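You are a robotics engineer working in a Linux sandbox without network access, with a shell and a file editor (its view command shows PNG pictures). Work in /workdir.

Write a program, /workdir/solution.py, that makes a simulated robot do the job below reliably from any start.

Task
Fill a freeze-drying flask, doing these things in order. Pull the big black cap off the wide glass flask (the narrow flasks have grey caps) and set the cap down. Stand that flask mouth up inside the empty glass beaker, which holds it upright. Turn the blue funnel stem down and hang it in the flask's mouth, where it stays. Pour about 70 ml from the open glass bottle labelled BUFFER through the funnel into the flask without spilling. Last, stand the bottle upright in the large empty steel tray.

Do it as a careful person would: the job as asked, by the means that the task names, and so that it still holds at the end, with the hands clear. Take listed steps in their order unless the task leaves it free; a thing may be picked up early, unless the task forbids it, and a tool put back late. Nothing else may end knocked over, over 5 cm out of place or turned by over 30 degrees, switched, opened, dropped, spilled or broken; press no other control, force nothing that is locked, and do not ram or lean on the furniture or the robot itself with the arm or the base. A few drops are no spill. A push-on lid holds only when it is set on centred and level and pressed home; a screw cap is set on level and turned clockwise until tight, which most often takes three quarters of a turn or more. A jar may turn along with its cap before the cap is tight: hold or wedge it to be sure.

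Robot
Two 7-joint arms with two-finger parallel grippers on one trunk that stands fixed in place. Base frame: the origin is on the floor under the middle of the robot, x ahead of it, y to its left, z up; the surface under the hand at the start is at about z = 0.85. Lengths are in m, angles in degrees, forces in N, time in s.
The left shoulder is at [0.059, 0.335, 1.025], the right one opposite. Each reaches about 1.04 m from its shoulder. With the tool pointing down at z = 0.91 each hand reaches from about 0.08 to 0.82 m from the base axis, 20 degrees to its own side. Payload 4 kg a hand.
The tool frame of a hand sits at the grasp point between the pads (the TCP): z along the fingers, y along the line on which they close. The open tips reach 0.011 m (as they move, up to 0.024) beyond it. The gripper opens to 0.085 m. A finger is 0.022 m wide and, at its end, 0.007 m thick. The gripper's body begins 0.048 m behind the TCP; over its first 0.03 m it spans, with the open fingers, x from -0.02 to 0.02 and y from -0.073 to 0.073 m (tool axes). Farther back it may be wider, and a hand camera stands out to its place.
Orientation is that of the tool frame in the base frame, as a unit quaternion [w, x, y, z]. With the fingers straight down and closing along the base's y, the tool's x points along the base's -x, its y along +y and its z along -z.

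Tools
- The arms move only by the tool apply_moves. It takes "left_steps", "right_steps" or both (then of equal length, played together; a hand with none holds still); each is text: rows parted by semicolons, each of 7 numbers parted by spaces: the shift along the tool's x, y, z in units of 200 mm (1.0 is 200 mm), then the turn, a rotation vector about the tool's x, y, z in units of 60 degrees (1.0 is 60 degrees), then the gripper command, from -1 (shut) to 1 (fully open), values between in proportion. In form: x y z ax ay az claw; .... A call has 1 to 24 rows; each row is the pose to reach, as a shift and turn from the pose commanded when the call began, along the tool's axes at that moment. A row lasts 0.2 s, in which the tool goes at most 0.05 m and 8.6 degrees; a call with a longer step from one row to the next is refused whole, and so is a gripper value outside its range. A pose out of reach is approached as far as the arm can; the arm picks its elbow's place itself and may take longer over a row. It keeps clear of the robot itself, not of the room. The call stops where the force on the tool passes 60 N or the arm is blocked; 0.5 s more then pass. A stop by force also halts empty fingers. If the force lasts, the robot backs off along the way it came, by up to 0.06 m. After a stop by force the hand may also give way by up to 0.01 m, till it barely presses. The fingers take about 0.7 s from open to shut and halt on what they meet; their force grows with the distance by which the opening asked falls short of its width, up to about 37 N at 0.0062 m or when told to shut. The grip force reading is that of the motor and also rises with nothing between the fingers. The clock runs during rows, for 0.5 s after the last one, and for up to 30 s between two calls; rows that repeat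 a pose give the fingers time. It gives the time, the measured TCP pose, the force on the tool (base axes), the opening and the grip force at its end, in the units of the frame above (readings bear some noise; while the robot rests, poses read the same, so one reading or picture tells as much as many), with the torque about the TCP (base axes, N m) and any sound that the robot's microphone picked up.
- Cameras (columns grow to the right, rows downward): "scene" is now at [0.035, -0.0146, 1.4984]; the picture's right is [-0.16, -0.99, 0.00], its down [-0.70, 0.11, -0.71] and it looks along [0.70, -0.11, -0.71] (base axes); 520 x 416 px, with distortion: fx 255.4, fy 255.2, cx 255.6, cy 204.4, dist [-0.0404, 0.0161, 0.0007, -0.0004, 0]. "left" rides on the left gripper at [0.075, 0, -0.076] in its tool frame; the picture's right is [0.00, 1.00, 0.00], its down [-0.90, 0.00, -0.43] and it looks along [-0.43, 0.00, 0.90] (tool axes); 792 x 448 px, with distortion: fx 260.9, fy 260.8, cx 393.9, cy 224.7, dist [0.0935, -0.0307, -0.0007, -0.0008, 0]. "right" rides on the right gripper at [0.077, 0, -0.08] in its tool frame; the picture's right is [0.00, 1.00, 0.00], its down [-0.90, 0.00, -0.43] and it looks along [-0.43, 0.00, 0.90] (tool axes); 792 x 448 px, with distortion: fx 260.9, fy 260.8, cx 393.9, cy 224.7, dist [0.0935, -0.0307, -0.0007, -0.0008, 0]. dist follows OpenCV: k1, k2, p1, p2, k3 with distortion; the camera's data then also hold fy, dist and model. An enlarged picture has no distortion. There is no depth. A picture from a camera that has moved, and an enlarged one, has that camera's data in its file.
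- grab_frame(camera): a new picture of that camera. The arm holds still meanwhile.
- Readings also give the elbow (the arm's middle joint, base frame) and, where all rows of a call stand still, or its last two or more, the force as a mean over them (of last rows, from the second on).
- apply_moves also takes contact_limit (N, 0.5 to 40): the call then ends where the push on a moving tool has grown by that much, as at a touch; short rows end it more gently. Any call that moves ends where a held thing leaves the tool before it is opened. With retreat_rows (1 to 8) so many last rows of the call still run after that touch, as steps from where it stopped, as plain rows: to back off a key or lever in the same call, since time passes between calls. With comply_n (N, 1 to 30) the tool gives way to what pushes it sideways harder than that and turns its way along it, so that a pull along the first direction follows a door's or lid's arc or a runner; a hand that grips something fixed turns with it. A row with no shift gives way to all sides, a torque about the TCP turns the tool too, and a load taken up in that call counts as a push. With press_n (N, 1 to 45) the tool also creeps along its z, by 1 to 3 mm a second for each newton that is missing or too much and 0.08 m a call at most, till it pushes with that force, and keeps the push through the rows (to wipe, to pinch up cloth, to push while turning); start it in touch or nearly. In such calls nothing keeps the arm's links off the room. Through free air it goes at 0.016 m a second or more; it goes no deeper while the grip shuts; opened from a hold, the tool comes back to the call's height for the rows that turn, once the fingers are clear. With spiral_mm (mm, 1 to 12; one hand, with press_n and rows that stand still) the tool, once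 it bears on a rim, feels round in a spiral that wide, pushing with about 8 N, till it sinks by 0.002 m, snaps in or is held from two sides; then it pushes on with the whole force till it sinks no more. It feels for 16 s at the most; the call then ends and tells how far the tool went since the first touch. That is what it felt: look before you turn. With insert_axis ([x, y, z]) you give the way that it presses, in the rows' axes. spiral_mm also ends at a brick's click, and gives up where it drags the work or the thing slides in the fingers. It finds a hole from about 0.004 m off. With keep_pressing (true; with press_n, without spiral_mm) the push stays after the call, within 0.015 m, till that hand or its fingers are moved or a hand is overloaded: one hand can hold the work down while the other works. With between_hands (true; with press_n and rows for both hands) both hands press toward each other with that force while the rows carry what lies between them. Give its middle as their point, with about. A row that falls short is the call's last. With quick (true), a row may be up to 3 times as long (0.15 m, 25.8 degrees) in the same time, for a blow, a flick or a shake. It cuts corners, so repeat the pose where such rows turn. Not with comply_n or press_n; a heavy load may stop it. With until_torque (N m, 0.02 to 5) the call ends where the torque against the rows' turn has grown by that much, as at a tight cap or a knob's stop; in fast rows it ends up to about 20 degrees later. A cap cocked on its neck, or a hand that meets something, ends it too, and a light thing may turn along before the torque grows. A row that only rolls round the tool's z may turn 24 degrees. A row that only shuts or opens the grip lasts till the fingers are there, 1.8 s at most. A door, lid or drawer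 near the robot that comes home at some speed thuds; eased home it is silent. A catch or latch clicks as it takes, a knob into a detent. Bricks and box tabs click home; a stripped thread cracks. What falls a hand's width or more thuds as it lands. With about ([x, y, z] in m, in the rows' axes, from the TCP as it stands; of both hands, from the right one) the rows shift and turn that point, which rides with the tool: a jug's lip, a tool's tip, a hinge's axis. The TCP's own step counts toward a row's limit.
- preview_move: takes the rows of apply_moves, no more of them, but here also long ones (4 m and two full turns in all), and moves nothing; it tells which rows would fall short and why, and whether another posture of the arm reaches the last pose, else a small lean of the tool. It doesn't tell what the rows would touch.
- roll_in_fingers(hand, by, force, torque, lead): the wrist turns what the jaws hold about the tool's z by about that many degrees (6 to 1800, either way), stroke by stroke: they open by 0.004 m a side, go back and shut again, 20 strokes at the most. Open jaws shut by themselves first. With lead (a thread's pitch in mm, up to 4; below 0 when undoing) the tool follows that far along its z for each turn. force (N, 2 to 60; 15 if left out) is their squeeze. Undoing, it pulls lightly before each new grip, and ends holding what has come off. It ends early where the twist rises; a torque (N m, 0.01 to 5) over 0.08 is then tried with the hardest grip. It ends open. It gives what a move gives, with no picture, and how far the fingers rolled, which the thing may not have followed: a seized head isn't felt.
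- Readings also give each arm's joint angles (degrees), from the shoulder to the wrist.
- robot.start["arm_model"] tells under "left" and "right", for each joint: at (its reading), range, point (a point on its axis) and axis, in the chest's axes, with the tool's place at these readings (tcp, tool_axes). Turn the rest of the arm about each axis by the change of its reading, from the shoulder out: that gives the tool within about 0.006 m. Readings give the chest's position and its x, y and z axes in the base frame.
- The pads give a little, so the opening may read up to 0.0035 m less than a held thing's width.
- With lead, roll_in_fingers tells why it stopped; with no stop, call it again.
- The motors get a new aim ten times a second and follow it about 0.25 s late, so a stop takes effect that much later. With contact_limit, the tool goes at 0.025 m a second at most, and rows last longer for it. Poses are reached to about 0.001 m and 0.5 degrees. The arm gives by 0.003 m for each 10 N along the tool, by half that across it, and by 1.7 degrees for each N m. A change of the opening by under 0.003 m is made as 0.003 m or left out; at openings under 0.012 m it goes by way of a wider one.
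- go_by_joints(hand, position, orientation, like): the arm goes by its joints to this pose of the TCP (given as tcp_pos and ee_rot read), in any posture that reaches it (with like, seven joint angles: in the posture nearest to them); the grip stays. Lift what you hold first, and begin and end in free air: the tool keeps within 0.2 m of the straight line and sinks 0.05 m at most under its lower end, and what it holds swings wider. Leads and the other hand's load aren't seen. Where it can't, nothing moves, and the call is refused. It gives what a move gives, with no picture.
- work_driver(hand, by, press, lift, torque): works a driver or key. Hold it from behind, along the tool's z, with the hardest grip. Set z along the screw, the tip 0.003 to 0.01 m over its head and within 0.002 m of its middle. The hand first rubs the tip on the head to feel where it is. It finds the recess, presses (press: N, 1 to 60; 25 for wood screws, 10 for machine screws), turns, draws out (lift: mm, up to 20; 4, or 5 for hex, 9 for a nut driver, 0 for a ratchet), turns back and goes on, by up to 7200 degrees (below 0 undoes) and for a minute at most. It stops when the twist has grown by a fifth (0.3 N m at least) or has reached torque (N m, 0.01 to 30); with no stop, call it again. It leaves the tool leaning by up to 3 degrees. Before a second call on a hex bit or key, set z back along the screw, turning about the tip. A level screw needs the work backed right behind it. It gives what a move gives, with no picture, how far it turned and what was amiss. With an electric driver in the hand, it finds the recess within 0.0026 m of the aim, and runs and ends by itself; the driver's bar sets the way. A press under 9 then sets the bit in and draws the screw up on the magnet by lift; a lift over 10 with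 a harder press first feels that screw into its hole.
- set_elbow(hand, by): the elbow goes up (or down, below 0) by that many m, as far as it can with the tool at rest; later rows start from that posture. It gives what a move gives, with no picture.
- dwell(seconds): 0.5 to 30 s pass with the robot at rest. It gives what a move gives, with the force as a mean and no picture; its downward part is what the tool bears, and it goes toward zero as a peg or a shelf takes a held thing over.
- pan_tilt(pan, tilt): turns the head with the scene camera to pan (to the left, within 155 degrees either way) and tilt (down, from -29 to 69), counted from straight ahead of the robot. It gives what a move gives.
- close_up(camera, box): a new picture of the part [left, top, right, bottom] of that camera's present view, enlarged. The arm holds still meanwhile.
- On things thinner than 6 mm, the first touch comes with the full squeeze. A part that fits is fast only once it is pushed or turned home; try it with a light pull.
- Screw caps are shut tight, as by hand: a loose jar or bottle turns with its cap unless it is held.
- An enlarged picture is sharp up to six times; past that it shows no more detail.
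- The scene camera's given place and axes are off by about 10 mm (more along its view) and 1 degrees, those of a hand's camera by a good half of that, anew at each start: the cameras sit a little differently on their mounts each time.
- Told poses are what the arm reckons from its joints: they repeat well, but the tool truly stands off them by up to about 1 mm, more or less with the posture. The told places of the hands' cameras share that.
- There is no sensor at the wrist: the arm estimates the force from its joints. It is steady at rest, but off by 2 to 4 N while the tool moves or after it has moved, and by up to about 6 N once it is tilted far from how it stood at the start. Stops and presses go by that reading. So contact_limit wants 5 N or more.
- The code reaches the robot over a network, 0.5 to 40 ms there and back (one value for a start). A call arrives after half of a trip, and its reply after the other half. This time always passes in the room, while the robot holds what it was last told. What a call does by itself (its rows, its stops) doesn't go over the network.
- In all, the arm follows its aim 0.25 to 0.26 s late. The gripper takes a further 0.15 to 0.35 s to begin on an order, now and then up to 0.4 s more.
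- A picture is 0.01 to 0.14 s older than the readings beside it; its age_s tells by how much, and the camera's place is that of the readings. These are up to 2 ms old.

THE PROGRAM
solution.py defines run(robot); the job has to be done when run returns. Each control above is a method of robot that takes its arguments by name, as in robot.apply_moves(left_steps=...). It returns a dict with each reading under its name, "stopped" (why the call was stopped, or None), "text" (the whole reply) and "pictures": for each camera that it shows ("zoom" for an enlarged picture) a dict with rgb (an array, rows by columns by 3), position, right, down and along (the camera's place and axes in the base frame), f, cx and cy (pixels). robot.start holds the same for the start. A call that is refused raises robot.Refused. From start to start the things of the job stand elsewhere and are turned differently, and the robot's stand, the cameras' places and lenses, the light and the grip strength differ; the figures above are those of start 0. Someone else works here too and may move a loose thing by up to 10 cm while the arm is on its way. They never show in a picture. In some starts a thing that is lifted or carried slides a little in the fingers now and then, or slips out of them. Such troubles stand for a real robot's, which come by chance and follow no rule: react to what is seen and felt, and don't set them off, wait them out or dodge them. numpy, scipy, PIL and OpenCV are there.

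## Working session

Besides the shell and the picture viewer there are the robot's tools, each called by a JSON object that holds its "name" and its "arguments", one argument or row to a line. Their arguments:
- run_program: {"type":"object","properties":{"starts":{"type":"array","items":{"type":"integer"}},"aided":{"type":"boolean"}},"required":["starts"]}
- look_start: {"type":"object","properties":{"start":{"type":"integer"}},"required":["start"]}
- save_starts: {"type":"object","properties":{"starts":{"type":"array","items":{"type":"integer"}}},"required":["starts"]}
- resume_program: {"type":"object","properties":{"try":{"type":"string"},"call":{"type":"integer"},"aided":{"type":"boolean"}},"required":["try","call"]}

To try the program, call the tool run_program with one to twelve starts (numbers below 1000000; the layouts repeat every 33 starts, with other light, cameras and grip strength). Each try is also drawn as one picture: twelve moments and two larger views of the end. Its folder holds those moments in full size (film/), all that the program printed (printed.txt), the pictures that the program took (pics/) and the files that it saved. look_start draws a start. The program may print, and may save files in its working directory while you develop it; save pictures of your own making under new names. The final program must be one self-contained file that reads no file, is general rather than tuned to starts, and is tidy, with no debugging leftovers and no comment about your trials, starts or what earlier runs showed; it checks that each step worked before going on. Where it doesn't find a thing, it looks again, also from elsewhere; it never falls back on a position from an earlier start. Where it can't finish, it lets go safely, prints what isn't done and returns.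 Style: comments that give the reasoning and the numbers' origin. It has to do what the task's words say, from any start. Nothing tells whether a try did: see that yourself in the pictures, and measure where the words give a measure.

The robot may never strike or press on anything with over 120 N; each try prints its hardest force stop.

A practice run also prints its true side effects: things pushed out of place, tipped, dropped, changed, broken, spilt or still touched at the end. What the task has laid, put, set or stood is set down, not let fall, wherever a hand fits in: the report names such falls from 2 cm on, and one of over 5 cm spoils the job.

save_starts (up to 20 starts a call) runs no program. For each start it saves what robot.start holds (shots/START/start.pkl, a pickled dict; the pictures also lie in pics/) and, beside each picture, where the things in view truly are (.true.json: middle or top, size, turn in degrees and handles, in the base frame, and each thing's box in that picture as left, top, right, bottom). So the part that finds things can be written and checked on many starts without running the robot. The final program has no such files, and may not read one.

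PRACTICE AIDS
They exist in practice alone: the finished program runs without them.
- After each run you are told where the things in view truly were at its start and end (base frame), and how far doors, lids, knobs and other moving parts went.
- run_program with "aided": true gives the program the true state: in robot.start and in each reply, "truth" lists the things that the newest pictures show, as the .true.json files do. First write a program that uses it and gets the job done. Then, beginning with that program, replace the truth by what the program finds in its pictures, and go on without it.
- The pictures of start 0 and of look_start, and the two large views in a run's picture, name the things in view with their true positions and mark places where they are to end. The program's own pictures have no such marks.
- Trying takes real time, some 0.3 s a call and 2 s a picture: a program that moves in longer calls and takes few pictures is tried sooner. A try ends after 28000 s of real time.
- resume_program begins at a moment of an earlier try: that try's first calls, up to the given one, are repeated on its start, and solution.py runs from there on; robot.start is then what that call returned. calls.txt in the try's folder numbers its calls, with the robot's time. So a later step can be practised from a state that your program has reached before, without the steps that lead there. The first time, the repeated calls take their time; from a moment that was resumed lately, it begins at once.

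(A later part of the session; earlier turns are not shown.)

```bash
cd /workdir; cat src/p4.py src/p5.py
```

```text
# ---------------------------------------------------------------- the things

@dataclass
class Shape:
    """What a thing looks like and takes up.  Its z is its axis and its origin its foot."""
    parts: list                       # lines to fit; the first is the one to search for
    balls: np.ndarray                 # x, y, z, radius
    radius: float
    height: float
    sure: float = 0.35                # the least score of the first part that counts as seen
    most_lean: float = 180.0          # while it is carried


def beads(*rows):
    return np.array([(0, 0, z, r) for r, z in rows])


def hoop(radius, z, ball, count):
    return np.column_stack([circle(count) * radius + UP * z, np.full(count, ball)])


# Profiles are (radius, height), read off enlarged pictures of the things.
FLASK_SIDE = [(0.015, 0.0), (0.021, 0.0035), (0.0255, 0.0095), (0.0285, 0.017), (0.0295, 0.025), (0.0295, 0.097)]
CAP_SIDE = [(0.0345, 0.0), (0.0345, 0.0195), (0.018, 0.0205), (0.018, 0.054)]
CAP_SEAT = 0.108                      # height of the cap's lower edge on the flask

FLASK = Shape([rim(0.0248, 0.119, 0.002), Outline('edge', FLASK_SIDE, (True, False))],
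              beads((0.0295, 0.026), (0.0295, 0.05), (0.0295, 0.075), (0.028, 0.1)), 0.0295, 0.119, sure=0.25)
CAP = Shape([Outline('dark', CAP_SIDE)],
            np.vstack([hoop(0.023, 0.011, 0.013, 8), beads((0.019, 0.038))]), 0.0345, 0.054)
CAPPED_FLASK = Shape([Outline('dark', [(r, z + CAP_SEAT) for r, z in CAP_SIDE]), FLASK.parts[1]],
                     np.vstack([FLASK.balls, CAP.balls + [0, 0, CAP_SEAT, 0]]), 0.0345, 0.162, sure=0.39)
BEAKER = Shape([rim(0.0347, 0.095, 0.002), Outline('edge', [(0.0355, 0.003), (0.0355, 0.09)], (False, False))],
               beads(), 0.039, 0.095, sure=0.3)
FUNNEL = Shape([Outline('blue', [(0.0575, 0.0), (0.0575, 0.004), (0.0085, 0.07), (0.006, 0.125)])],
               np.vstack([hoop(0.05, 0.006, 0.01, 14), [[0.068, 0, 0.002, 0.012]],
                          beads((0.032, 0.022), (0.018, 0.05), (0.01, 0.08), (0.009, 0.1), (0.008, 0.118))]),
               0.0575, 0.125)
BOTTLE = Shape([rim(0.017, 0.136, 0.003),
                Outline('edge', [(0.035, 0.005), (0.035, 0.085), (0.0185, 0.112), (0.0185, 0.134)], (False, False))],
               np.vstack([hoop(0.022, 0.012, 0.014, 8),
                          beads((0.035, 0.04), (0.035, 0.06), (0.035, 0.078), (0.0195, 0.12))]),
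               0.035, 0.136, most_lean=25.0)
TRAY = Shape([rounded_oblong('shine', (0.102, 0.062), 0.016, 0.021, 0.002),
              rounded_oblong('edge', (0.1035, 0.0635), 0.0175, 0.021, 0.0)], beads(), 0.12, 0.022)
# The near right corner of the cardboard sheet that is taped to the bench.
SHEET = Shape([straight_lines('brown', [((0, 0.01, 0), (0, 0.25, 0), (-1, 0, 0)),
                                        ((0.01, 0, 0), (0.25, 0, 0), (0, -1, 0))], 0.008)], beads(), 0, 0.004)


@dataclass(eq=False)
class Thing:
    name: str
    shape: Shape
    rest: np.ndarray                  # how it lies on the bench, at x = y = 0 and not turned
    turns: tuple = (0,)               # the turns about the vertical that look different
    pose: np.ndarray = None
    base: 'Thing' = None              # what it stands or hangs in
    lost: bool = False                # it has dropped; its pose is where it was last held

    @property
    def place(self):
        return self.pose[:3, 3]

    @property
    def axis(self):
        return self.pose[:3, 2]

    @property
    def middle(self):
        return at(self.pose, 0, 0, self.shape.height / 2)

    def solid(self):
        if len(self.shape.balls) == 0:
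            return Column(self.place, self.shape.radius, self.place[2] + self.shape.height)
        return Balls(carry(self.pose, self.shape.balls[:, :3]), self.shape.balls[:, 3])

    def seen(self, match, share=1.0):
        return match.cover[0] > 0.45 * share and match.scores[0] > self.shape.sure * share

    def glimpsed(self, match):
        """Enough to believe that it is still there: a fainter first part, or a clear second one."""
        return self.seen(match, 0.6) or ((match.cover[1:] > 0.5) & (match.scores[1:] > 0.4)).any()

    def fit(self, T, views, spread, frame=None):
        return fit(self.shape.parts, T, [view.of(self) for view in views], spread, frame)

    def settle(self, T, views):
        """Fit it near T as it lies on the bench.  Its height is known, and must not creep from fit to fit."""
        T = moved(T, UP * (self.rest - T)[2, 3])
        middle = pose(at(T, 0, 0, self.shape.height / 2))
        return self.fit(T, views, [0.005, 0.005, 0.0005, 0, 0, 4 * (len(self.turns) > 1)], middle)

    def find(self, views, near=None):
        """Search the views for it, all over or near its former pose; tells whether it was found."""
        guesses = search(self.shape.parts[0], self.rest, views, self.turns, None if near is None else near[:3, 3])
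        same = None if near is None else self.settle(near, views)
        for batch in (guesses[:4], guesses[4:])[:1 + (len(views) > 2)]:
            best = max(filter(self.seen, (self.settle(T, views) for T in batch)), key=lambda m: m.merit, default=None)
            if same and self.glimpsed(same) and (best is None or same.merit > 0.9 * best.merit):
                best = same
            if best:
                break
        if best:
            self.adopt(best.pose, views)
        return best is not None

    def adopt(self, T, views):
        """Take a fitted pose.  The funnel's is spun so that its x points at the tab."""
        if self.shape is FUNNEL:
            blue = np.zeros(72)
            for view in views:
                tab = view.pixels(carry(T, np.concatenate([circle(72) * r for r in (0.064, 0.071)])))[None]
                share = np.clip(view.sample('blue', tab) / 0.5, 0, 1) * view.sample('free', tab)
                behind = covers_cone(T, view.eye, np.concatenate([circle(72) * r for r in (0.064, 0.071)]))
                blue += (share[0] * ~behind).reshape(2, 72).min(0)
            blue = gaussian_filter1d(blue, 1.5, mode='wrap')
            if blue.max() > np.median(blue) + 0.3:
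                T = T @ pose(axes=turn(UP, 5.0 * blue.argmax()))
        self.pose = T


def covers_cone(T, eye, points):
    """Whether the sight of points, given in a funnel's frame, is in line with its body."""
    sight = unit(points - at(inverse(T), *eye))
    ray = points[:, None] + sight[:, None] * np.linspace(-0.16, 0.16, 161)[:, None]
    profile = FUNNEL.parts[0].profile[1:-1]
    body = np.interp(ray[..., 2], profile[:, 1], profile[:, 0] + 0.003, left=0, right=0)
    return (np.hypot(ray[..., 0], ray[..., 1]) < body).any(1)


# ---------------------------------------------------------------- the work cell

def camera_at(target, heading, elevation, distance, roll=0):
    """The tool pose whose camera sees a target from this way and this far, clear of the fingers.

    The camera looks 25.5 degrees toward the fingers; the target is put 12 degrees off its axis.
    With a roll of 180 the camera hangs under the hand, and so gets lower.
    """
    axes = tool(heading, elevation - 13.5 * math.cos(math.radians(roll)), roll)
    return pose(target - distance * tool(heading, elevation)[:, 2] - axes @ [0.077, 0, -0.08], axes)


# Looks over the bench as (x, y, heading, elevation, distance).  Together they cover all that
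# the arms reach, each place from two or more sides, and turn each camera enough to measure it.
SURVEY = {'left': [(0.50, 0.32, 0, 70, 0.44), (0.52, 0.08, -25, 70, 0.42), (0.66, 0.10, -80, 58, 0.38),
                   (0.78, 0.08, -45, 78, 0.36), (0.78, 0.12, -15, 50, 0.42), (0.74, 0.16, 30, 68, 0.38)],
          'right': [(0.50, -0.42, 0, 72, 0.44), (0.52, -0.16, 25, 70, 0.42), (0.66, 0.04, 65, 52, 0.42),
                    (0.76, 0.0, 30, 66, 0.38), (0.74, -0.08, -15, 62, 0.40), (0.68, -0.30, -12, 50, 0.45)]}
PARK = {'left': pose([0.30, 0.56, 1.22], tool(0, 60)), 'right': pose([0.30, -0.56, 1.22], tool(0, 60))}
# How far a load may be off its reckoned hold, as shifts and turns in the tool's axes.  Clamped
# across, it mostly slides along the pads or swings about y; pinched by its wall, it also rocks.
CLAMPED, PINCHED = (0.005, 0.0015, 0.005, 1.5, 6, 1.5), (0.004, 0.002, 0.004, 5, 6, 5)
STANDING, ON_SHEET = pose([0, 0, TABLE]), pose([0, 0, TABLE + 0.004])
# The capped flask lies on its foot's side and its cap's skirt: its middle 35 mm up, its axis 3 degrees up.
LYING = pose([0, 0, TABLE + 0.035], axes_of([1, 0, 0.05], UP)) @ pose([0, 0, -0.06])
# The funnel on its rim and its tip: its axis then points down by atan((57.5 - 6) / 125).
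ON_ITS_SIDE = pose([0, 0, TABLE + 0.053], axes_of([0.125, 0, -0.0515], UP))


class Cell:
    """The robot, the things around it, and the ways to look at them."""

    def __init__(self, robot):
        self.robot, self.readings, self.sounds = robot, robot.start, ''
        self.left, self.right = Arm(self, 'left'), Arm(self, 'right')
        self.flask = Thing('wide flask', CAPPED_FLASK, LYING, tuple(range(0, 360, 10)))
        self.cap = Thing('black cap', CAP, ON_SHEET)
        self.beaker = Thing('beaker', BEAKER, STANDING)
        self.funnel = Thing('funnel', FUNNEL, STANDING)
        self.bottle = Thing('bottle', BOTTLE, STANDING)
        self.tray = Thing('tray', TRAY, STANDING, tuple(range(0, 180, 5)))
        self.sheet = Thing('cardboard sheet', SHEET, ON_SHEET, tuple(range(-20, 21, 2)))
        self.things = [self.flask, self.cap, self.beaker, self.funnel, self.bottle, self.tray]
        # Until the sheet is found, all far room to the sides counts as taken.
        self.furniture = [Block(((0.64, -1), (2, -0.33)), 1.27), Block(((0.72, 0.44), (2, 1)), 1.27)]
        self.clutter = None
        self.troubles = 0                 # in the present step
        self.doubted = []                 # things to look for before the next try
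        self.cleared = []                 # those that were looked for and had not moved

    def note(self, reply):
        self.readings = reply
        self.sounds += str(reply.get('heard') or '')

    def other(self, arm):
        return self.right if arm is self.left else self.left

    def placed(self):
        """The things that are known and in no hand."""
        return [t for t in self.things if t.pose is not None and not t.lost
                and t not in (self.left.load, self.right.load)]

    # ---- what is in the way

    def overhead(self, arm):
        return [bench_up_to(TALLEST), MAST, self.other(arm).solid(), *self.furniture,
                *(t.solid() for t in self.placed())]

    def room(self, arm, *touched, clutter=True):
        """What a low move must miss: (with all of the arm, with all but its fingers and load)."""
        solids = [MAST, self.other(arm).solid(), *self.furniture, *([self.clutter] if clutter else []),
                  *(t.solid() for t in self.placed() if t not in touched)]
        # Up to 28 mm lie the small things: the bottle's cap, the tray's wall.
        return solids, [bench_up_to(0.028), *(t.solid() for t in touched if t in self.placed())]

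    # ---- looking

    def look(self, arm, target=None, size=0.2):
        """A picture; with a target, an enlarged one of `size` m around it."""
        if target is None:
            picture = self.robot.grab_frame(camera=arm.side)['pictures'][arm.side]
        else:
            target = at(inverse(arm.pose), *target)
            limit = np.array(arm.lens.rgb.shape[1::-1])
            half = min(size / 2 * arm.lens.focal[0] / np.linalg.norm(target - arm.lens.eye), limit[1] / 2 - 1)
            middle = np.clip(arm.lens.pixels(target), half, limit - 1 - half)
            box = np.concatenate([middle - half, middle + half]).round().astype(int).tolist()
            picture = self.robot.close_up(camera=arm.side, box=box)['pictures']['zoom']
        balls = np.vstack([np.column_stack([carry(a.pose, b[:, :3]), b[:, 3]]) for a in (self.left, self.right)
                           for b in (finger_balls(a.gap), hand_balls(a.gap))])
        screens = {t: t.solid() for t in [*self.placed(), self.left.load, self.right.load] if t and len(t.shape.balls)}
        screens[self.other(arm)] = self.other(arm).solid()
        return View(picture, arm.pose, arm.mount, Balls(balls[:, :3], balls[:, 3]), screens)

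    def tour(self, arm):
        """Views from the survey's poses, as far as the arm gets there."""
        for x, y, *way in SURVEY[arm.side]:
            try:
                arm.go(camera_at(np.array([x, y, TABLE]), *way))
            except NoWay:
                continue
            yield self.look(arm)

    def circle_round(self, arm, target):
        """Views of a place from up to three sides."""
        choices = {key: key[2] / 0.1 for key in itertools.product(range(-180, 180, 20), (50, 65, 80), (0.36, 0.44))}
        for _ in range(3):
            try:
                heading, *_ = arm.reach(choices, lambda key: [camera_at(target, *key)])
            except NoWay:
                return
            yield self.look(arm)
            choices = {key: cost for key, cost in choices.items() if level(key[0]) @ level(heading) < 0.7}

    def park(self, arm):
        """Take an arm out of the way; a load keeps its lean."""
        place = PARK[arm.side][:3, 3]
        if np.linalg.norm(arm.pose[:3, 3] - place) < 0.02:
            return
        if arm.load:
            arm.rise()
            axes = arm.pose[:3, :3]
            arm.reach({spin: 0 for spin in range(-180, 180, 20)}, lambda spin: [pose(place, turn(UP, spin) @ axes)])
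        else:
            arm.go(PARK[arm.side])

    def survey(self):
        views = []
        self.park(self.right)
        for arm in (self.left, self.right):
            own = list(self.tour(arm))
            arm.mount = measure_mount(own, arm.gap)
            arm.lens = own[0].on_hand()
            views += own
            self.park(arm)
        for thing in (self.sheet, self.flask, self.beaker, self.funnel, self.bottle, self.tray):
            if not thing.find(views):
                self.hunt(thing)
        self.furnish()

    def furnish(self):
        """The dryer (body, door, handle), the carton and the small parts, measured from the sheet's corner."""
        corner = self.sheet.pose @ pose(axes=turn(UP, 4.4))
        self.furniture = [Block(((0.178, -0.65), (0.7, -0.158)), 1.22, corner),
                          Block(((0.153, -0.65), (0.2, -0.170)), 1.18, corner),
                          Block(((0.105, -0.46), (0.2, -0.385)), 1.12, corner),
                          Block(((0.21, 0.68), (0.6, 1.0)), 1.26, corner)]
        self.clutter = Block(((0.11, 0.29), (0.7, 0.9)), TABLE + 0.06, corner)

    def hunt(self, thing):
        """Look for a thing with each hand: first round its last known place, then all over the bench."""
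        last = thing.pose
        place = np.zeros(3) if last is None else np.array([*last[:2, 3], TABLE + 0.03])
        arms = [arm for arm in (self.left, self.right) if not arm.load] or [self.right]
        arms.sort(key=lambda arm: np.linalg.norm(SHOULDER[arm.side] - place))
        for near, arm in itertools.product([None] if last is None else [last, None], arms):
            self.park(self.other(arm))
            if not arm.load:
                arm.rise()
                arm.set_opening(0.085)
            if thing.find(list(self.tour(arm) if near is None else self.circle_round(arm, place)), near):
                break
        else:
            raise Trouble(f'the {thing.name} was not found')
        thing.lost = False
        if last is not None and np.linalg.norm(thing.place - last[:3, 3]) < 0.015:
            self.cleared.append(thing)
        for rider in self.things:
            if rider.base is thing:
                rider.pose = moved(rider.pose, thing.place - last[:3, 3])
        self.park(arm)

    def confirm(self, thing, views):
        """Update a thing on the bench (or None) from new views, and see that its neighbours are in place."""
        for other in self.placed():
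            if other is thing:
                last, middle = thing.pose, thing.middle
                if not thing.find(views, last) or np.linalg.norm(thing.middle - middle) > 0.015:
                    thing.pose = last             # after a move, one sight is too little to go by
                    self.doubted.append(thing)
            elif other.base is None and other not in (self.tray, *self.cleared):      # the tray is in nobody's way
                match = other.settle(other.pose, views)
                if match.cover[0] > 0.7 and not other.glimpsed(match):
                    self.doubted.append(other)
        if self.doubted:
            raise Trouble(f'the {self.doubted[0].name} is not where it was')

    def make_sure(self, check, target):
        """Whether `check` passes on the present views or, failing that, on views from other sides."""
        if check([self.look(self.left), self.look(self.right)]):
            return True
        for arm in (self.left, self.right):
            if not arm.load:
                self.park(self.other(arm))
                if check(list(self.circle_round(arm, target))):
                    return True
        return False

    def gauge(self, arm, views, spread=CLAMPED):
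        """Measure how the load sits in the fingers; tells whether the views show it."""
        def fits(changes):
            return [arm.load.fit(arm.pose @ nudge(change) @ arm.hold, views, spread, arm.pose) for change in changes]

        match, = fits([np.zeros(6)])
        if not arm.load.seen(match):                  # it may have slid far: try all that the pads allow
            slides = np.linspace(-0.03, 0.03, 5)
            best = max(fits([x, 0, z, 0, swing, 0] for x in slides for z in slides for swing in (-0.3, 0, 0.3)),
                       key=lambda m: m.merit)
            if arm.load.seen(best) and best.merit > 1.25 * match.merit:
                match = best
            elif not arm.load.glimpsed(match):
                return False
        arm.load.adopt(match.pose, views)
        arm.hold = inverse(arm.pose) @ arm.load.pose
        return True

    def watch(self, arm, target, elevation, across=None):
        """Bring an idle hand's camera to see a target past the other arm, and out of its way.

        It looks down by about `elevation` and, if it can, square to the heading `across`.
        """
        worker = self.other(arm)
        swept = worker.solid(np.vstack([worker.ahead[::2], worker.ahead[-1:]]))
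        screens = [worker.solid(worker.ahead[[0, -1]]), *self.furniture,
                   *(t.solid() for t in self.placed() if np.linalg.norm((t.place - target)[:2]) > 0.03)]
        choices = {}
        for heading, lift, distance in itertools.product(range(-180, 180, 15), (0, 10, 20), (0.30, 0.38, 0.46, 0.56)):
            sight = target - tool(heading, elevation + lift)[:, 2] * np.linspace(0.1, distance, 12)[:, None]
            free = min(s.distance(sight).min() for s in screens)
            skew = 0 if across is None else 3 * (level(heading) @ level(across)) ** 2
            for roll in (0, 180)[:1 + (elevation + lift < 45)] * bool(free > 0.01):
                choices[heading, elevation + lift, distance, roll] = (
                    skew + distance / 0.12 + lift / 8 + max(0.05 - free, 0) / 0.015 + roll / 360)
        arm.reach(choices, lambda key: [camera_at(target, *key)], (self.overhead(arm) + [swept], []))
```

```bash
cd /workdir; cat src/p6.py
```

```text
# ---------------------------------------------------------------- the amount in the flask

WANTED = 70.0
BORE = 0.0275                         # the flask's inner radius: its wall is 2 mm thick
# The bottle's wetted section is about 64 by 100 mm with its middle 65 mm from the lip, which
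# gives 7.3 ml a degree; with liquid still on its way from the last step, up to 9 arrive.
ML_PER_DEGREE, MOST_PER_DEGREE = 7.3, 9.0


def flask_volume(height):
    """The ml in the flask at a level over its foot: its bottom takes 3.5 mm and its rounding 8.6 ml."""
    return math.pi * BORE ** 2 * (height - 0.0035) * 1e6 - 8.6


def read_flask(before, now, foot):
    """Compare two views of the flask from one place: (whether liquid has come, the ml in it or None).

    In the difference of the pictures the liquid's surface is a dark disc.  The level is where
    both its front and its back edge show; under 16 mm they are lost in the rounded bottom.
    """
    heights = np.arange(0.005, 0.07, 0.00025)
    facing = heading_of(before.eye - foot)
    arcs = BORE * np.array([level(facing + side + a) for side in (0, 180) for a in range(-50, 51, 2)])
    discs, changes = [], []
    for aside in np.arange(-0.005, 0.0055, 0.001):    # the flask has this much play in the beaker
        points = foot + aside * level(facing + 90) + heights[:, None, None] * UP + arcs
        change = now.sample('grey', now.pixels(points)) - before.sample('grey', before.pixels(points))
        changes.append(gaussian_filter1d(change, 3, axis=0)[:180, 10:41])
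        # Medians along the edges pass over print, graduations and glints.
        slope = sum(gaussian_filter1d(change, s, axis=0, order=1) * s * 1.25 for s in (2.5, 6))
        front, back = (np.maximum(np.median(half, 1), 0) for half in np.split(slope * np.repeat([-1, 1], 51), 2, 1))
        discs.append(np.sqrt(front * maximum_filter1d(back, 25)))     # the meniscus lifts the back by up to 3 mm
    disc = np.max(discs, 0) * (heights > 0.016)
    # Grain alone gives a disc of 0.03 and a change of 0.025 at the most.
    if disc.max() < 0.06:
        return np.percentile(abs(changes - np.median(changes)), 85) > 0.04, None
    # The 4 mm of glass in front, of index 1.47, make the edge seem lower than it is.
    height = heights[disc.argmax()]
    down = math.radians(90 - angle_between(before.eye - foot - UP * height, UP))
    return True, flask_volume(height + 0.004 * (math.tan(down) - math.tan(math.asin(math.sin(down) / 1.47))))


def stem_stays(before, now):
    """Whether the funnel's blue stem is where it was, in two views from one place."""
    stem = cv2.GaussianBlur(before.layers['blue'], (0, 0), 3) > np.median(before.layers['blue']) + 0.25
    return not stem.any() or np.mean(now.layers['blue'][stem] > np.median(now.layers['blue']) + 0.12) > 0.5


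# ---------------------------------------------------------------- the job

TRIES = 8                             # for each step
FUNNEL_SEAT = 0.055                   # the hung funnel's rim stands this far over the flask's
MOST_TILT = 108                       # beyond this, only some 6 ml in the bottle's shoulder are left


def require(condition, otherwise):
    if not condition:
        raise Trouble(otherwise)


class Job(Cell):
    """The steps.  Each raises Trouble where a check fails, and can take up from where that left it."""

    def __init__(self, robot):
        super().__init__(robot)
        self.poured = 0.0
        self.dry_tilt = 56.0              # up to this tilt nothing runs, even from a bottle three quarters full

    def attempt(self, step, *arguments):
        """Do a step, and again after a trouble; tells whether it worked."""
        for self.troubles in range(TRIES):
            try:
                while self.doubted:
                    self.hunt(self.doubted.pop())
                step(*arguments)
                return True
            except (Trouble, self.robot.Refused) as trouble:
                print(f'Trouble: {trouble}.')
        return False

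    def pick(self, arm, thing, choices, path, opening, width, clutter=True):
        """Take a thing off the bench.  `path` gives a far look, a near look and the grasp."""
        def sits():                       # within half a pad's width of where it was gripped
            return self.gauge(arm, [self.look(arm)]) and np.linalg.norm((arm.hold @ inverse(hold))[:3, 3]) < 0.012

        if thing.lost:
            self.hunt(thing)
        self.park(self.other(arm))
        key = arm.reach(choices(), lambda key: [*path(key), moved(path(key)[2], UP * 0.14)],
                        self.room(arm, thing, clutter=clutter), opening)
        arm.set_opening(opening)
        self.confirm(thing, [self.look(arm)])
        arm.slide(path(key)[1])
        self.confirm(thing, [self.look(arm)])
        _, near, grasp = path(key)
        if arm.slide(grasp, feel=8) and arm.grip(thing, width, thing.pose):
            hold, lay = arm.hold, thing.pose
            arm.shift(UP * 0.03, step=0.01)
            if sits():
                arm.rise()
                if sits():
                    return
            arm.slide(moved(grasp, -UP * 0.003), feel=5)      # put it back, to take it anew
            arm.release(opening)
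            thing.pose = lay
        arm.slide(near)
        raise Trouble(f'the {arm.side} hand got no good hold of the {thing.name}')

    def meet(self, grasp, opening, thing, width):
        """The right hand grips what the left holds.  `grasp` gives its pose and the way back from it."""
        left, right = self.left, self.right

        def path(_=None):
            T, back = grasp()
            return [moved(T, back * 0.13), moved(T, back * 0.06), T]

        # The hands' places to each other are fixed by design; the room must be clear.
        right.reach({0: 0}, path, ([bench_up_to(TALLEST), MAST, *self.furniture], []))
        right.set_opening(opening)
        if all(self.gauge(left, [self.look(left), self.look(right)]) and right.slide(path()[leg], feel=8)
               for leg in (1, 2)):
            if right.grip(thing, width, left.load.pose @ pose([0, 0, CAP_SEAT * (thing is self.cap)])):
                return
        right.slide(path()[0])
        raise Trouble(f'the right hand could not take the {thing.name}')

    def aim(self, path, key, check, target, spread=CLAMPED):
        """From the path's first pose to its second, correcting for the goal and the hold as seen at both."""
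        for _ in range(2):
            views = [self.look(self.left, target, 0.3), self.look(self.right)]
            check(views)
            require(self.gauge(self.right, views, spread), f'the {self.right.load.name} is not seen in the hand')
            self.right.slide(path(key)[1])

    def set_down(self, arm, T):
        """Lower the load to a pose till it touches; tells whether that was at the right height."""
        if arm.slide(moved(T, UP * 0.012), feel=6):
            arm.slide(moved(T, -UP * 0.012), step=0.004, feel=5)
        return -0.011 < (arm.pose - T)[2, 3] < 0.008

    def still_there(self, thing):
        """A last look from the left hand, before the right one lets go over a thing."""
        match = thing.settle(thing.pose, [self.look(self.left, thing.middle, 0.3)])
        near = np.linalg.norm(match.pose[:3, 3] - thing.place) < 0.012
        return match.cover[0] < 0.25 or (near and thing.glimpsed(match))

    def put_away(self, arm):
        """Lay down what a hand holds, on a free spot of the bench, and take the hand clear."""
        if arm.load:
            rest = ON_ITS_SIDE if arm is self.right and arm.load is self.funnel else arm.load.rest
            # Spun about its own axis so that the fingers come most nearly from above.
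            lay = min((rest @ pose(axes=turn(UP, spin)) @ inverse(arm.hold) for spin in range(0, 360, 15)),
                      key=lambda T: T[2, 2])

            def path(key):
                T = pose([*key[:2], 0], turn(UP, key[2])) @ lay
                return [moved(T, UP * 0.2), T, backed(T, 0.08)]

            self.park(self.other(arm))
            spots = itertools.product((0.4, 0.48), np.arange(-0.45, 0.46, 0.15), range(0, 360, 30))
            key = arm.reach(dict.fromkeys(spots, 0), path, self.room(arm))
            self.set_down(arm, path(key)[1])
            arm.release(min(arm.gap + 0.025, 0.085))
            arm.slide(backed(arm.pose, 0.08))
        self.park(arm)

    # ---- flask and cap

    def present_flask(self):
        """Have the flask in the left hand in front of the trunk, its mouth 50 degrees up toward the right."""
        left, flask = self.left, self.flask

        def path(pitch):
            # Across the flask's middle, leaning back toward its foot for reach, so that the
            # camera looks at the cap.  Under 55 degrees the palm would meet the glass.
            axes = tool(heading_of(flask.axis), pitch)
            T = backed(pose(at(flask.pose, 0, 0, 0.06), axes), np.interp(pitch, [55, 65], [0.007, 0.003]))
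            return [backed(T, 0.18), backed(T, 0.07), T]

        if left.load is not flask:
            # Open to 76 mm only: a narrow flask lies close beside it.
            self.pick(left, flask, lambda: {p: abs(p - 67) / 10 for p in (55, 60, 65, 70, 80, 90, 100)},
                      path, 0.076, 0.059, clutter=False)
        left.go(pose([0.48, 0.05, 1.14], tool(-90, math.degrees(math.atan2(left.hold[0, 2], left.hold[2, 2])) - 50)))

    def on_flask(self, height, back):
        """The right hand's grasp at this height of the flask, 40 degrees off its axis.

        The camera then looks along the axis, and the hand can stand the load up at pitch 50.
        """
        axis = self.flask.axis
        over = unit(UP - axis * axis[2])
        fingers = -axis * math.cos(math.radians(40)) + over * math.sin(math.radians(40))
        return pose(at(self.flask.pose, 0, 0, height) - over * back, axes_of(fingers, UP))

    def pull_cap(self):
        left, right, flask, cap = self.left, self.right, self.flask, self.cap
        if flask.shape is FLASK:
            return
        self.present_flask()
        self.meet(lambda: (T := self.on_flask(0.155, 0), -T[:3, 2]), 0.06, cap, 0.036)
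        seated, self.sounds = right.pose, ''
        with contextlib.suppress(Trouble):                    # what came of the pull is checked next
            right.shift(flask.axis * 0.036, step=0.004)       # the skirt overlaps the neck by 11 mm
        flask.shape = FLASK
        if not (self.gauge(left, [self.look(left)]) or 'pop' in self.sounds):     # neither bare rim nor sound
            flask.shape = CAPPED_FLASK
            if right.load:
                right.slide(seated, feel=8)
            right.release(0.06)
            cap.pose, cap.lost = None, False
            right.slide(backed(right.pose, 0.13))
            raise Trouble('the cap did not come off')
        right.shift(flask.axis * 0.05)
        if right.load:
            self.gauge(right, [self.look(left), self.look(right)])

    def put_cap(self):
        """Stand the cap on the bare corner of the cardboard."""
        right, cap = self.right, self.cap
        spots = {(x, y): at(self.sheet.pose, x, y, 0) for x in (0.06, 0.11, 0.16, 0.21) for y in (0.07, 0.13, 0.19)}

        def path(key):
            T = right.placing(spots[key[0]], key[1])
            return [moved(T, UP * 0.18), moved(T, UP * 0.08), T]

        if right.load is cap:
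            # Far from the bottle, so that the hand has room there later.
            choices = {(spot, heading): -min(np.linalg.norm(place - self.bottle.place), 0.3) / 0.05
                       for spot, place in spots.items() for heading in range(0, 91, 15)}
            key = right.reach(choices, path, self.room(right))
            self.confirm(None, [self.look(right)])
            right.slide(path(key)[1])
            require(self.set_down(right, path(key)[2]), 'the cap met something on its way down')
            right.release(0.06)
            right.shift(UP * 0.08)
        if cap.lost or not self.make_sure(lambda views: cap.find(views, cap.pose), cap.place):
            self.hunt(cap)

    def stand_flask(self):
        left, right, flask, beaker = self.left, self.right, self.flask, self.beaker

        def path(heading):
            T = right.placing(beaker.place + UP * 0.004, heading)     # the beaker's bottom is 4 mm thick
            return [moved(T, UP * 0.17), moved(T, UP * 0.11), T]

        if flask.base is not beaker:
            if right.load is not flask:
                self.present_flask()
                # At the neck, so that the pads end 12 mm over the beaker's rim.
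                self.meet(lambda: (self.on_flask(0.124, 0.004), flask.axis), 0.075, flask, 0.052)
            if left.load:
                left.release()
                left.slide(backed(left.pose, 0.15))
            self.park(left)
            # The flask may swing between the pads.  With the right hand heading forward, the left
            # camera can see that from the side.
            heading = right.reach({h: abs(h - 15) / 25 for h in range(-30, 151, 15)}, path, self.room(right, beaker))
            self.watch(left, beaker.place + UP * 0.11, 30, heading)
            self.aim(path, heading, lambda views: self.confirm(beaker, views), beaker.place + UP * 0.14)
            require(self.set_down(right, path(heading)[2]) and self.still_there(beaker),
                    'the flask did not go into the beaker')
            right.release(0.075)
            flask.base = beaker
            right.shift(UP * 0.08)
        require(self.make_sure(self.see_flask, beaker.place + UP * 0.1), 'the flask is not seen in the beaker')

    def see_flask(self, views):
        """Update the beaker and the flask that stands in it; tells whether the flask is there."""
        beaker, flask = self.beaker, self.flask
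        if not beaker.find(views, beaker.pose):
            return False
        # Only its rim is clear of the beaker's glass.
        match = fit(FLASK.parts[:1], pose(beaker.place + UP * 0.004), [view.of(flask) for view in views],
                    [0.003, 0.003, 0.0005, 0, 0, 0])
        flask.pose = match.pose
        return flask.seen(match)

    # ---- funnel

    def take_funnel(self):
        funnel = self.funnel

        def choices():
            # The right hand will pinch the wall on the side of the tool's +y: the tab must be elsewhere.
            return {(heading, pitch): (90 - pitch) / 10 + 0.5 * (tool(heading, 90)[:, 1] @ funnel.pose[:3, 0])
                    for heading in range(-180, 180, 15) for pitch in (90, 75, 60)
                    if angle_between(tool(heading, 90)[:, 1], funnel.pose[:3, 0]) > 60}

        def path(key):
            T = pose(at(funnel.pose, 0, 0, 0.102), tool(*key))
            return [moved(T, UP * 0.18), moved(T, UP * 0.07), T]

        self.pick(self.left, funnel, choices, path, 0.05, 0.018)

    def pass_funnel(self):
        """Have the funnel in the right hand, pinched by its wall."""
        left, right, funnel = self.left, self.right, self.funnel

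        def grasp():
            # The wall on the robot's side, 6 mm in from the rim.  Between the pads it comes to
            # lie 32 degrees off the axis.
            out = unit(np.cross(UP, funnel.axis))
            wall = funnel.axis * math.cos(math.radians(32)) - out * math.sin(math.radians(32))
            return pose(at(funnel.pose, 0, 0, 0.003) + out * 0.0555 + wall * 0.006, axes_of(wall, UP)), -wall

        if right.load is not funnel:
            if left.load is not funnel:
                self.take_funnel()
            pitch = math.degrees(math.atan2(-left.hold[0, 2], -left.hold[2, 2]))      # that holds it level
            left.go(pose([0.52, 0.16, 1.17], tool(-70, pitch)))
            self.meet(grasp, 0.043, funnel, 0.008)
        if left.load:
            left.release(0.05)
            left.slide(backed(left.pose, 0.1))
            self.gauge(right, [self.look(left), self.look(right)], PINCHED)
            left.slide(backed(left.pose, 0.05))

    def hang_funnel(self):
        left, right, funnel, flask, beaker = self.left, self.right, self.funnel, self.flask, self.beaker

        def path(heading):
            # It is let go 3 mm over its seat: pushed home, it would tip flask and beaker.
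            T = right.placing(at(flask.pose, 0, 0, FLASK.height + FUNNEL_SEAT + 0.003), heading, -UP)
            return [moved(T, UP * 0.115), moved(T, UP * 0.08), T, backed(T, 0.06)]

        def check(views):
            self.confirm(beaker, views)
            require(self.see_flask(views), 'the flask is not seen in the beaker')

        self.pass_funnel()
        self.park(left)
        heading = right.reach(dict.fromkeys(range(-90, 211, 15), 0), path, self.room(right, beaker, flask))
        self.watch(left, beaker.place + UP * 0.13, 30, heading)
        self.aim(path, heading, check, beaker.place + UP * 0.17, PINCHED)
        right.slide(path(heading)[2], feel=6)
        require((right.pose - path(heading)[2])[2, 3] < 0.005 and self.still_there(beaker),
                'the funnel did not go into the flask')
        right.release(0.024)
        funnel.base = beaker
        right.slide(backed(right.pose, 0.06), step=0.01)
        if not self.make_sure(self.see_funnel, funnel.middle):
            funnel.base, funnel.lost = None, True
            raise Trouble('the funnel did not stay in the flask')

    def see_funnel(self, views):
        """Update the hung funnel; tells whether it sits in the flask's mouth."""
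        funnel, mouth = self.funnel, at(self.flask.pose, 0, 0, FLASK.height)
        match = funnel.fit(funnel.pose, views, [0.003, 0.003, 0.003, 5, 5, 0], pose(mouth))
        if not funnel.seen(match, 0.8) or np.linalg.norm(at(match.pose, 0, 0, FUNNEL_SEAT) - mouth) > 0.014:
            return False
        funnel.adopt(match.pose, views)
        return True

    # ---- bottle

    def take_bottle(self):
        bottle = self.bottle

        def path(key):
            # At 54 mm, near the middle of its weight, and a little short of its axis for the palm's sake.
            T = pose(at(bottle.pose, 0, 0, 0.054) - 0.003 * level(key[0]), tool(*key))
            back = level(key[0])
            return [moved(T, UP * 0.15 - back * 0.11), moved(T, UP * 0.04 - back * 0.075), T]

        if self.right.load is not bottle:
            choices = {(heading, pitch): (pitch - 24) / 8 for heading in range(-75, 166, 15) for pitch in (24, 30, 36)}
            self.pick(self.right, bottle, lambda: choices, path, 0.085, 0.07)

    def pouring(self, key, tilt):
        """The tool pose that has the bottle tilted over the funnel.

        `key` holds the fingers' heading, the way of the tilt from there, and extra height.  The lip
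        closes in on the funnel as the bottle's belly swings up; the stream's arc takes up the last 18 mm.
        """
        heading, toward, extra = key
        way = level(heading + toward)
        lip = (self.funnel.place - way * np.interp(tilt, [0, 30, 50, 70], [0.115, 0.07, 0.025, 0.018])
               + UP * (extra + np.interp(tilt, [0, 30, 50, 70, 85, 100], [0.125, 0.09, 0.064, 0.04, 0.026, 0.02])))
        upright = self.right.placing(-UP * BOTTLE.height - way * 0.0185, heading)
        return pose(lip, turn(np.cross(UP, way), tilt)) @ upright

    def pour(self):
        left, right = self.left, self.right

        def path(key):
            return [self.pouring(key, tilt) for tilt in (0, 30, 50, 70, 85, MOST_TILT)]

        def check():
            views = [self.look(left), self.look(right)]
            self.confirm(self.beaker, views)
            require(self.see_funnel(views), 'the funnel is not seen in the flask')
            require(self.gauge(right, views), 'the bottle is not seen in the hand')

        if self.poured > WANTED - 6:      # a trouble came when it was all but done
            return
        require(self.dry_tilt < MOST_TILT - 4, f'the bottle gave only about {self.poured:.0f} ml')
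        self.take_bottle()
        self.park(left)
        key = right.reach({(h, t, e): e / 0.01 + (90 - abs(t)) / 50 for h in range(-15, 151, 15)
                           for t in (90, 65, -65, -90) for e in (0, 0.01)}, path, self.room(right))
        self.watch(left, self.flask.place + UP * 0.03, 26)
        check()
        try:
            right.slide(*path(key)[:3], degrees=4)
            check()
            self.dose(key)
        finally:
            # Back slowly at first, so that the stream breaks off over the funnel.
            tilt = angle_between(self.bottle.axis, UP)
            if right.load and tilt > 10:
                right.slide(self.pouring(key, tilt - 8), degrees=1.5)
                right.slide(*(self.pouring(key, t) for t in (85, 70, 50, 30, 0) if t < tilt - 8), degrees=4)

    def dose(self, key):
        """Tilt on in steps, each too small to overshoot, and read the flask after each."""
        left, right, foot = self.left, self.right, self.flask.place
        before = self.look(left, foot + UP * 0.035, 0.11)
        tilt, running = self.dry_tilt, False
        right.slide(*(self.pouring(key, t) for t in (70, 85, tilt) if t <= tilt), degrees=2)
        while self.poured < WANTED - 2.5:
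            require(tilt < MOST_TILT, 'the bottle is empty')
            step = float(np.clip((WANTED - self.poured) / MOST_PER_DEGREE, 0.4, 3.0 if running else 4.0))
            tilt += step
            right.slide(self.pouring(key, tilt), degrees=1)
            # The stream takes some seconds to die down, which matters only near the end.
            self.note(self.robot.dwell(seconds=8 if self.poured > 35 else 4 if running else 2))
            now = self.look(left, foot + UP * 0.035, 0.11)
            require(stem_stays(before, now), 'the funnel has moved')
            wet, amount = read_flask(before, now, foot)
            # Where the level cannot be read, the bottle's geometry tells; at the first
            # sight of liquid, it has run for half a step on average.
            guess = self.poured + ML_PER_DEGREE * step * (1 if running else 0.5 * wet)
            self.poured = guess if amount is None or amount < self.poured - 10 else amount
            self.dry_tilt, running = tilt - 4, running or wet
            running and print('%.1f:%s' % (tilt, '%.0f' % amount if amount else 'w'), end=' ')

    def put_bottle(self):
        left, right, bottle, tray = self.left, self.right, self.bottle, self.tray

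        def path(heading):
            T = right.placing(tray.place + UP * 0.001, heading)
            return [moved(T, UP * 0.18), moved(T, UP * 0.045), T, moved(T, UP * 0.04 - level(heading) * 0.075)]

        def stands_in_tray(views):
            if not (bottle.find(views, bottle.pose) and tray.find(views, tray.pose)):
                return False
            # The tray's floor is 190 by 110 mm, and the bottle 70 mm wide.
            return (abs(at(inverse(tray.pose), *bottle.place)[:2]) < [0.062, 0.022]).all()

        self.take_bottle()
        self.park(left)
        heading = right.reach(dict.fromkeys(range(-75, 166, 15), 0), path, self.room(right, tray))
        self.watch(left, tray.place, 45, heading)
        self.aim(path, heading, lambda views: self.confirm(tray, views[:1]), tray.place + UP * 0.06)
        require(self.set_down(right, path(heading)[2]) and self.still_there(tray), 'the bottle missed the tray')
        right.release()
        right.slide(path(heading)[3], step=0.01)
        require(self.make_sure(stands_in_tray, tray.place), 'the bottle does not stand well in the tray')


def run(robot):
    job = Job(robot)
    steps = [(job.survey, 'finding the things'), (job.pull_cap, 'pulling the cap off'),
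             (job.put_cap, 'setting the cap down'), (job.stand_flask, 'standing the flask in the beaker'),
             (job.hang_funnel, 'hanging the funnel in the flask'), (job.pour, 'pouring 70 ml'),
             (job.put_bottle, 'standing the bottle in the tray')]
    while steps and job.attempt(steps[0][0]):
        del steps[0]
    job.doubted.clear()
    for arm in (job.right, job.left):
        if not job.attempt(job.put_away, arm):
            print(f'The {arm.side} hand could not be taken clear.')
    if steps:
        print('Not done:', '; '.join(name for _, name in steps))
    else:
        print(f'Done; the flask holds about {job.poured:.0f} ml.')
```

```bash
cd /workdir; cat src/dev.py; cat show.py; cat hold.py; cat replay.py
```

```text
# ---- development wrapper (not part of the final program)
import pickle as _pickle, time as _time, traceback as _tb
np.set_printoptions(precision=4, suppress=True, linewidth=200)
_LOG = []
_TRUTH = {}; _REF = []
class _Spy:
    def __init__(s, robot): s._r = robot; s.last = robot.start; s._t(robot.start)
    def _t(s, r):
        for t in r.get('truth') or []:
            if 'centre' in t: _TRUTH[t['name']] = t
    def __getattr__(s, k):
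        f = getattr(s._r, k)
        if k in ('start', 'Refused'): return f
        def g(**kw):
            try: r = f(**kw)
            except s._r.Refused as e:
                _REF.append(dict(n=len(_LOG), joints=s.last.get(kw.get('hand', 'left') + '_joint angles'), why=str(e), **kw)); k == 'go_by_joints' or print('  REFUSED', k, str(e)[:150]); raise
            s._t(r)
            if 'left_tcp_pos' in r: s.last = r
            _LOG.append(dict(call=k, kw=kw, reply={a: b for a, b in r.items() if a not in ('pictures', 'arm_model')},
                             pictures={a: {x: (cv2.imencode('.png', y)[1] if x == 'rgb' else y) for x, y in b.items()} for a, b in (r.get('pictures') or {}).items()}))
            if r.get('stopped') and 'contact_limit' not in kw: print('  STOPPED', len(_LOG), k, r['stopped'])
            if r.get('heard') not in (None, '', 'pop'): print('  heard', len(_LOG), r['heard'])
            return r
        return g
_run = run
def run(robot):
    t0 = _time.time(); c0 = _time.process_time()
    try: _run(_Spy(robot))
    except Exception: print(_tb.format_exc()[-1500:])
    finally:
        _LOG[0].update(refused=_REF, start=robot.start)
        _pickle.dump(_LOG, open('log.pkl', 'wb')); print('real %.0f cpu %.0f calls %d refused %d' % (_time.time() - t0, _time.process_time() - c0, len(_LOG), len(_REF)))
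_FITS = []
_fit, _look = fit, Cell.look
_NAMES = {id(v.parts[0]): k for k, v in list(globals().items()) if isinstance(v, Shape)}
def fit(parts, T, views, *a, **k):
    m = _fit(parts, T, views, *a, **k)
    if 0 < len(views) < 6 and id(parts[0]) in _NAMES:
        import sys
        _FITS.append(dict(n=len(_LOG), name=_NAMES[id(parts[0])], nparts=len(parts), by='<'.join(sys._getframe(k).f_code.co_name[:7] for k in (2, 3, 4)), T0=T, T=m.pose, scores=m.scores, cover=m.cover, views=[v.call for v in views]))
    return m
def _looked(self, arm, *a, **k):
    v = _look(self, arm, *a, **k); v.call = len(_LOG); _LOG[-1]['mounts'] = dict(left=self.left.mount, right=self.right.mount); _LOG[0]['fits'] = _FITS
    return v
Cell.look = _looked

def _trace(cls, name):
    f = getattr(cls, name)
    def g(self, *a, **k):
        r = f(self, *a, **k)
        if not r and r is not None or name == 'hunt': print(f'  [{len(_LOG)} {name} {getattr(a[0], "name", getattr(a[0], "side", "")) if a else ""} {r}]', end='')
        return r
    setattr(cls, name, g)
for _n in ('hunt', 'make_sure', 'gauge', 'set_down', 'still_there', 'see_flask', 'see_funnel'): _trace(Job, _n)
_trace(Arm, 'grip')

_init = Trouble.__init__
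def _ti(self, m): _init(self, f'{m} @{len(_LOG)}')
Trouble.__init__ = _ti
"""show.py run [from to]: list calls and fits;  show.py run -f i j k: overlay fits;  show.py run -p calls: pictures"""
from off import *
run=sys.argv[1]; run=run if '_' in run else os.path.basename(glob.glob(f'runs/{run}_*')[0])
L=pickle.load(open(f'runs/{run}/log.pkl','rb')); F=L[0].get('fits',[]); M=[e['mounts'] for e in L if 'mounts' in e]; M=M[-1] if M else None
TN={'FLASK':('wide glass flask',.0595),'CAPPED_FLASK':('wide glass flask',.0595),'CAP':('black flask cap',.027),'BEAKER':('lab beaker',.0475),'BOTTLE':('lab bottle',.068),'TRAY':('steel instrument tray',.011),'FUNNEL':('funnel',.0625)}
a=sys.argv[2:]
if a and a[0] in('-f','-p'):
    size=int(os.environ.get('S',400)); ims=[]
    for i in map(int,a[1:]):
        if a[0]=='-p':
            v=load(run,M,[i])[0][0]; im=bgr(v); k=size*(1.0 if v.zoom else 2.0)/im.shape[1]; im=cv2.resize(im,None,fx=k,fy=k,interpolation=cv2.INTER_AREA if k<1 else cv2.INTER_CUBIC); cv2.putText(im,str(i),(3,13),0,.45,(0,255,255),1); ims.append(im); continue
        f=F[i]; sh=getattr(P,f['name'])
        for v in load(run,M,f['views'])[0]:
            px=[[v.pixels(carry(T,p.seen_from(at(inverse(T),*v.eye))[0])) for p in sh.parts[:f['nparts']]] for T in(f['T0'],f['T'])]
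            allp=np.vstack(px[1]); H,W=v.rgb.shape[:2]; allp=np.clip(allp,0,[W,H]); c=(allp.max(0)+allp.min(0))/2; h=max((allp.max(0)-allp.min(0)).max()*.65,30); k=size/2/h
            A=np.array([[k,0,size/2-k*c[0]],[0,k,size/2-k*c[1]]]); im=cv2.warpAffine(bgr(v),A,(size,size),flags=cv2.INTER_CUBIC)
            if os.environ.get('G'): im=(255*(im/255)**float(os.environ['G'])).astype(np.uint8)
            for pp,col in zip(px,((0,0,255),(0,255,0))):
                q=np.vstack(pp); fr=v.sample('free',q[None])[0]>.99
                dots(im,q[fr]@A[:,:2].T+A[:,2],col,r=14 if col[1] else 8)
                if col[1]: dots(im,q[~fr]@A[:,:2].T+A[:,2],(0,200,255),r=10)
            cv2.putText(im,f"f{i} c{v.call} {v.side} {f['scores'].round(2)}",(3,13),0,.45,(0,255,255),1); ims.append(im)
    grid(ims,min(len(ims),int(os.environ.get('C',4 if a[0]=='-f' else 2))))
else:
    lo,hi=(int(a[0]),int(a[1])) if len(a)>1 else (0,9999); only='-o' in a; truth={}
    for i,e in enumerate(L,1):
        r=e['reply']; kw=e['kw']
        for t in r.get('truth') or []:
            if 'centre' in t: truth[t['name']]=t
        if not lo<=i<=hi: continue
        if 'left_tcp_pos' in r and not only:
            s=kw.get('hand') or ('left' if 'left_steps' in kw else 'right')
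            print(i,e['call'][:5],s[0],'t%.0f'%r['time'],np.round(r[s+'_tcp_pos'],3),'g%.4f'%r[s+'_finger_gap'],'F',np.round(r[s+'_force']).astype(int),r.get('stopped') and r['stopped'][:40] or '',r.get('heard') or '')
        mine=[(j,f) for j,f in enumerate(F) if f['n']==i]; groups={}
        for j,f in mine: groups.setdefault((f['name'],f['by']),[]).append((j,f))
        keep=[]
        for g in groups.values():
            if len(g)>3 and '-a' not in a: g=g[:1]*(len(g)>20)+g[-1:]*(len(g)==5)+sorted(g,key=lambda jf:-Match(None,jf[1]['scores'],jf[1]['cover']).merit)[:1+(len(g)>20)]
            keep+=[j for j,_ in g]
        for j,f in mine:
            if j in keep:
                nm,z=TN.get(f['name'],('',0)); c=at(f['T'],0,0,z); d=(c-at(f['T0'],0,0,z))*1000
                err=np.round((c-truth[nm]['centre'])*1000,1) if nm in truth else ''
                print(f"   f{j}",f['name'],f['by'],f['views'],'s',f['scores'].round(2),'c',f['cover'].round(1),'d',d.round(1),'%.1f°'%angle_between(f['T'][:3,2],f['T0'][:3,2]),'err',err)
"""hold.py runs: in-hand slides, drops and moved things according to the truth"""
import sys,pickle,numpy as np,glob
from scipy.spatial.transform import Rotation as Ro
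np.set_printoptions(precision=0,suppress=True)
N=['wide glass flask','black flask cap','funnel','lab bottle','lab beaker','steel instrument tray']
for run in sys.argv[1:]:
    L=pickle.load(open(f'{run}/log.pkl','rb')); last={}; out=[]; r0=None
    for i,e in enumerate(L,1):
        r=e['reply']
        if 'left_tcp_pos' in r: r0=r
        if r0 is None: continue
        for t in r.get('truth') or []:
            if t['name'] in N and 'centre' in t:
                c=np.array(t['centre']); st={'w':c}
                for s in('left','right'):
                    w,x,y,z=r0[s+'_ee_rot']; loc=Ro.from_quat([x,y,z,w]).inv().apply(c-r0[s+'_tcp_pos'])
                    if r0[s+'_grasp_force']>10 and np.linalg.norm(loc)<.11: st[s]=loc
                p=last.get(t['name'])
                if p:
                    hs=[s for s in('left','right') if s in st and s in p[0]]
                    if hs:
                        d=min(((st[s]-p[0][s])*1000 for s in hs),key=np.linalg.norm)
                        if np.linalg.norm(d)>3.5: out.append(f"{p[1]}-{i} {t['name'][-6:]} slid {hs[0][0]}{d} g{p[2][hs[0]+'_finger_gap']}>{r0[hs[0]+'_finger_gap']} tilt{t['tilt']}")
                    elif np.linalg.norm(c-p[0]['w'])>.008 and len(st)==1: out.append(f"{p[1]}-{i} {t['name'][-6:]} {'MOVED' if len(p[0])==1 else 'LEFT HAND'} {p[0]['w']*1000}>{c*1000} tilt{t['tilt']}")
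                last[t['name']]=(st,i,r0)
    print(run[5:],*out,sep='\n   ')
"""offline replay of a logged run: job=replay(run) runs the survey from the logged replies"""
from off import *
class End(Exception): pass
class Rp:
    class Refused(Exception): pass
    def __init__(s,run):
        s.L=pickle.load(open(f'/workdir/runs/{run}/log.pkl','rb')); s.i=0
        s.start=s.L[0].get('start') or pickle.load(open(f"/workdir/shots/{int(run.split('start')[1])}/start.pkl",'rb'))
    def __getattr__(s,k):
        def g(**kw):
            if s.i>=len(s.L): raise End()
            e=s.L[s.i]
            if k=='go_by_joints' and (e['call']!=k or np.abs(np.subtract(e['kw']['like'],kw['like'])).max()>1) and any(np.abs(np.subtract(r['like'],kw['like'])).max()<1 for r in s.L[0].get('refused',[])): raise s.Refused()
            if e['call']!=k: raise End(f'{s.i}: {k} vs {e["call"]}')
            s.i+=1; r=dict(e['reply']); r['pictures']={a:{x:(cv2.imdecode(y,1) if x=='rgb' else y) for x,y in b.items()} for a,b in e['pictures'].items()}
            return r
        return g
```

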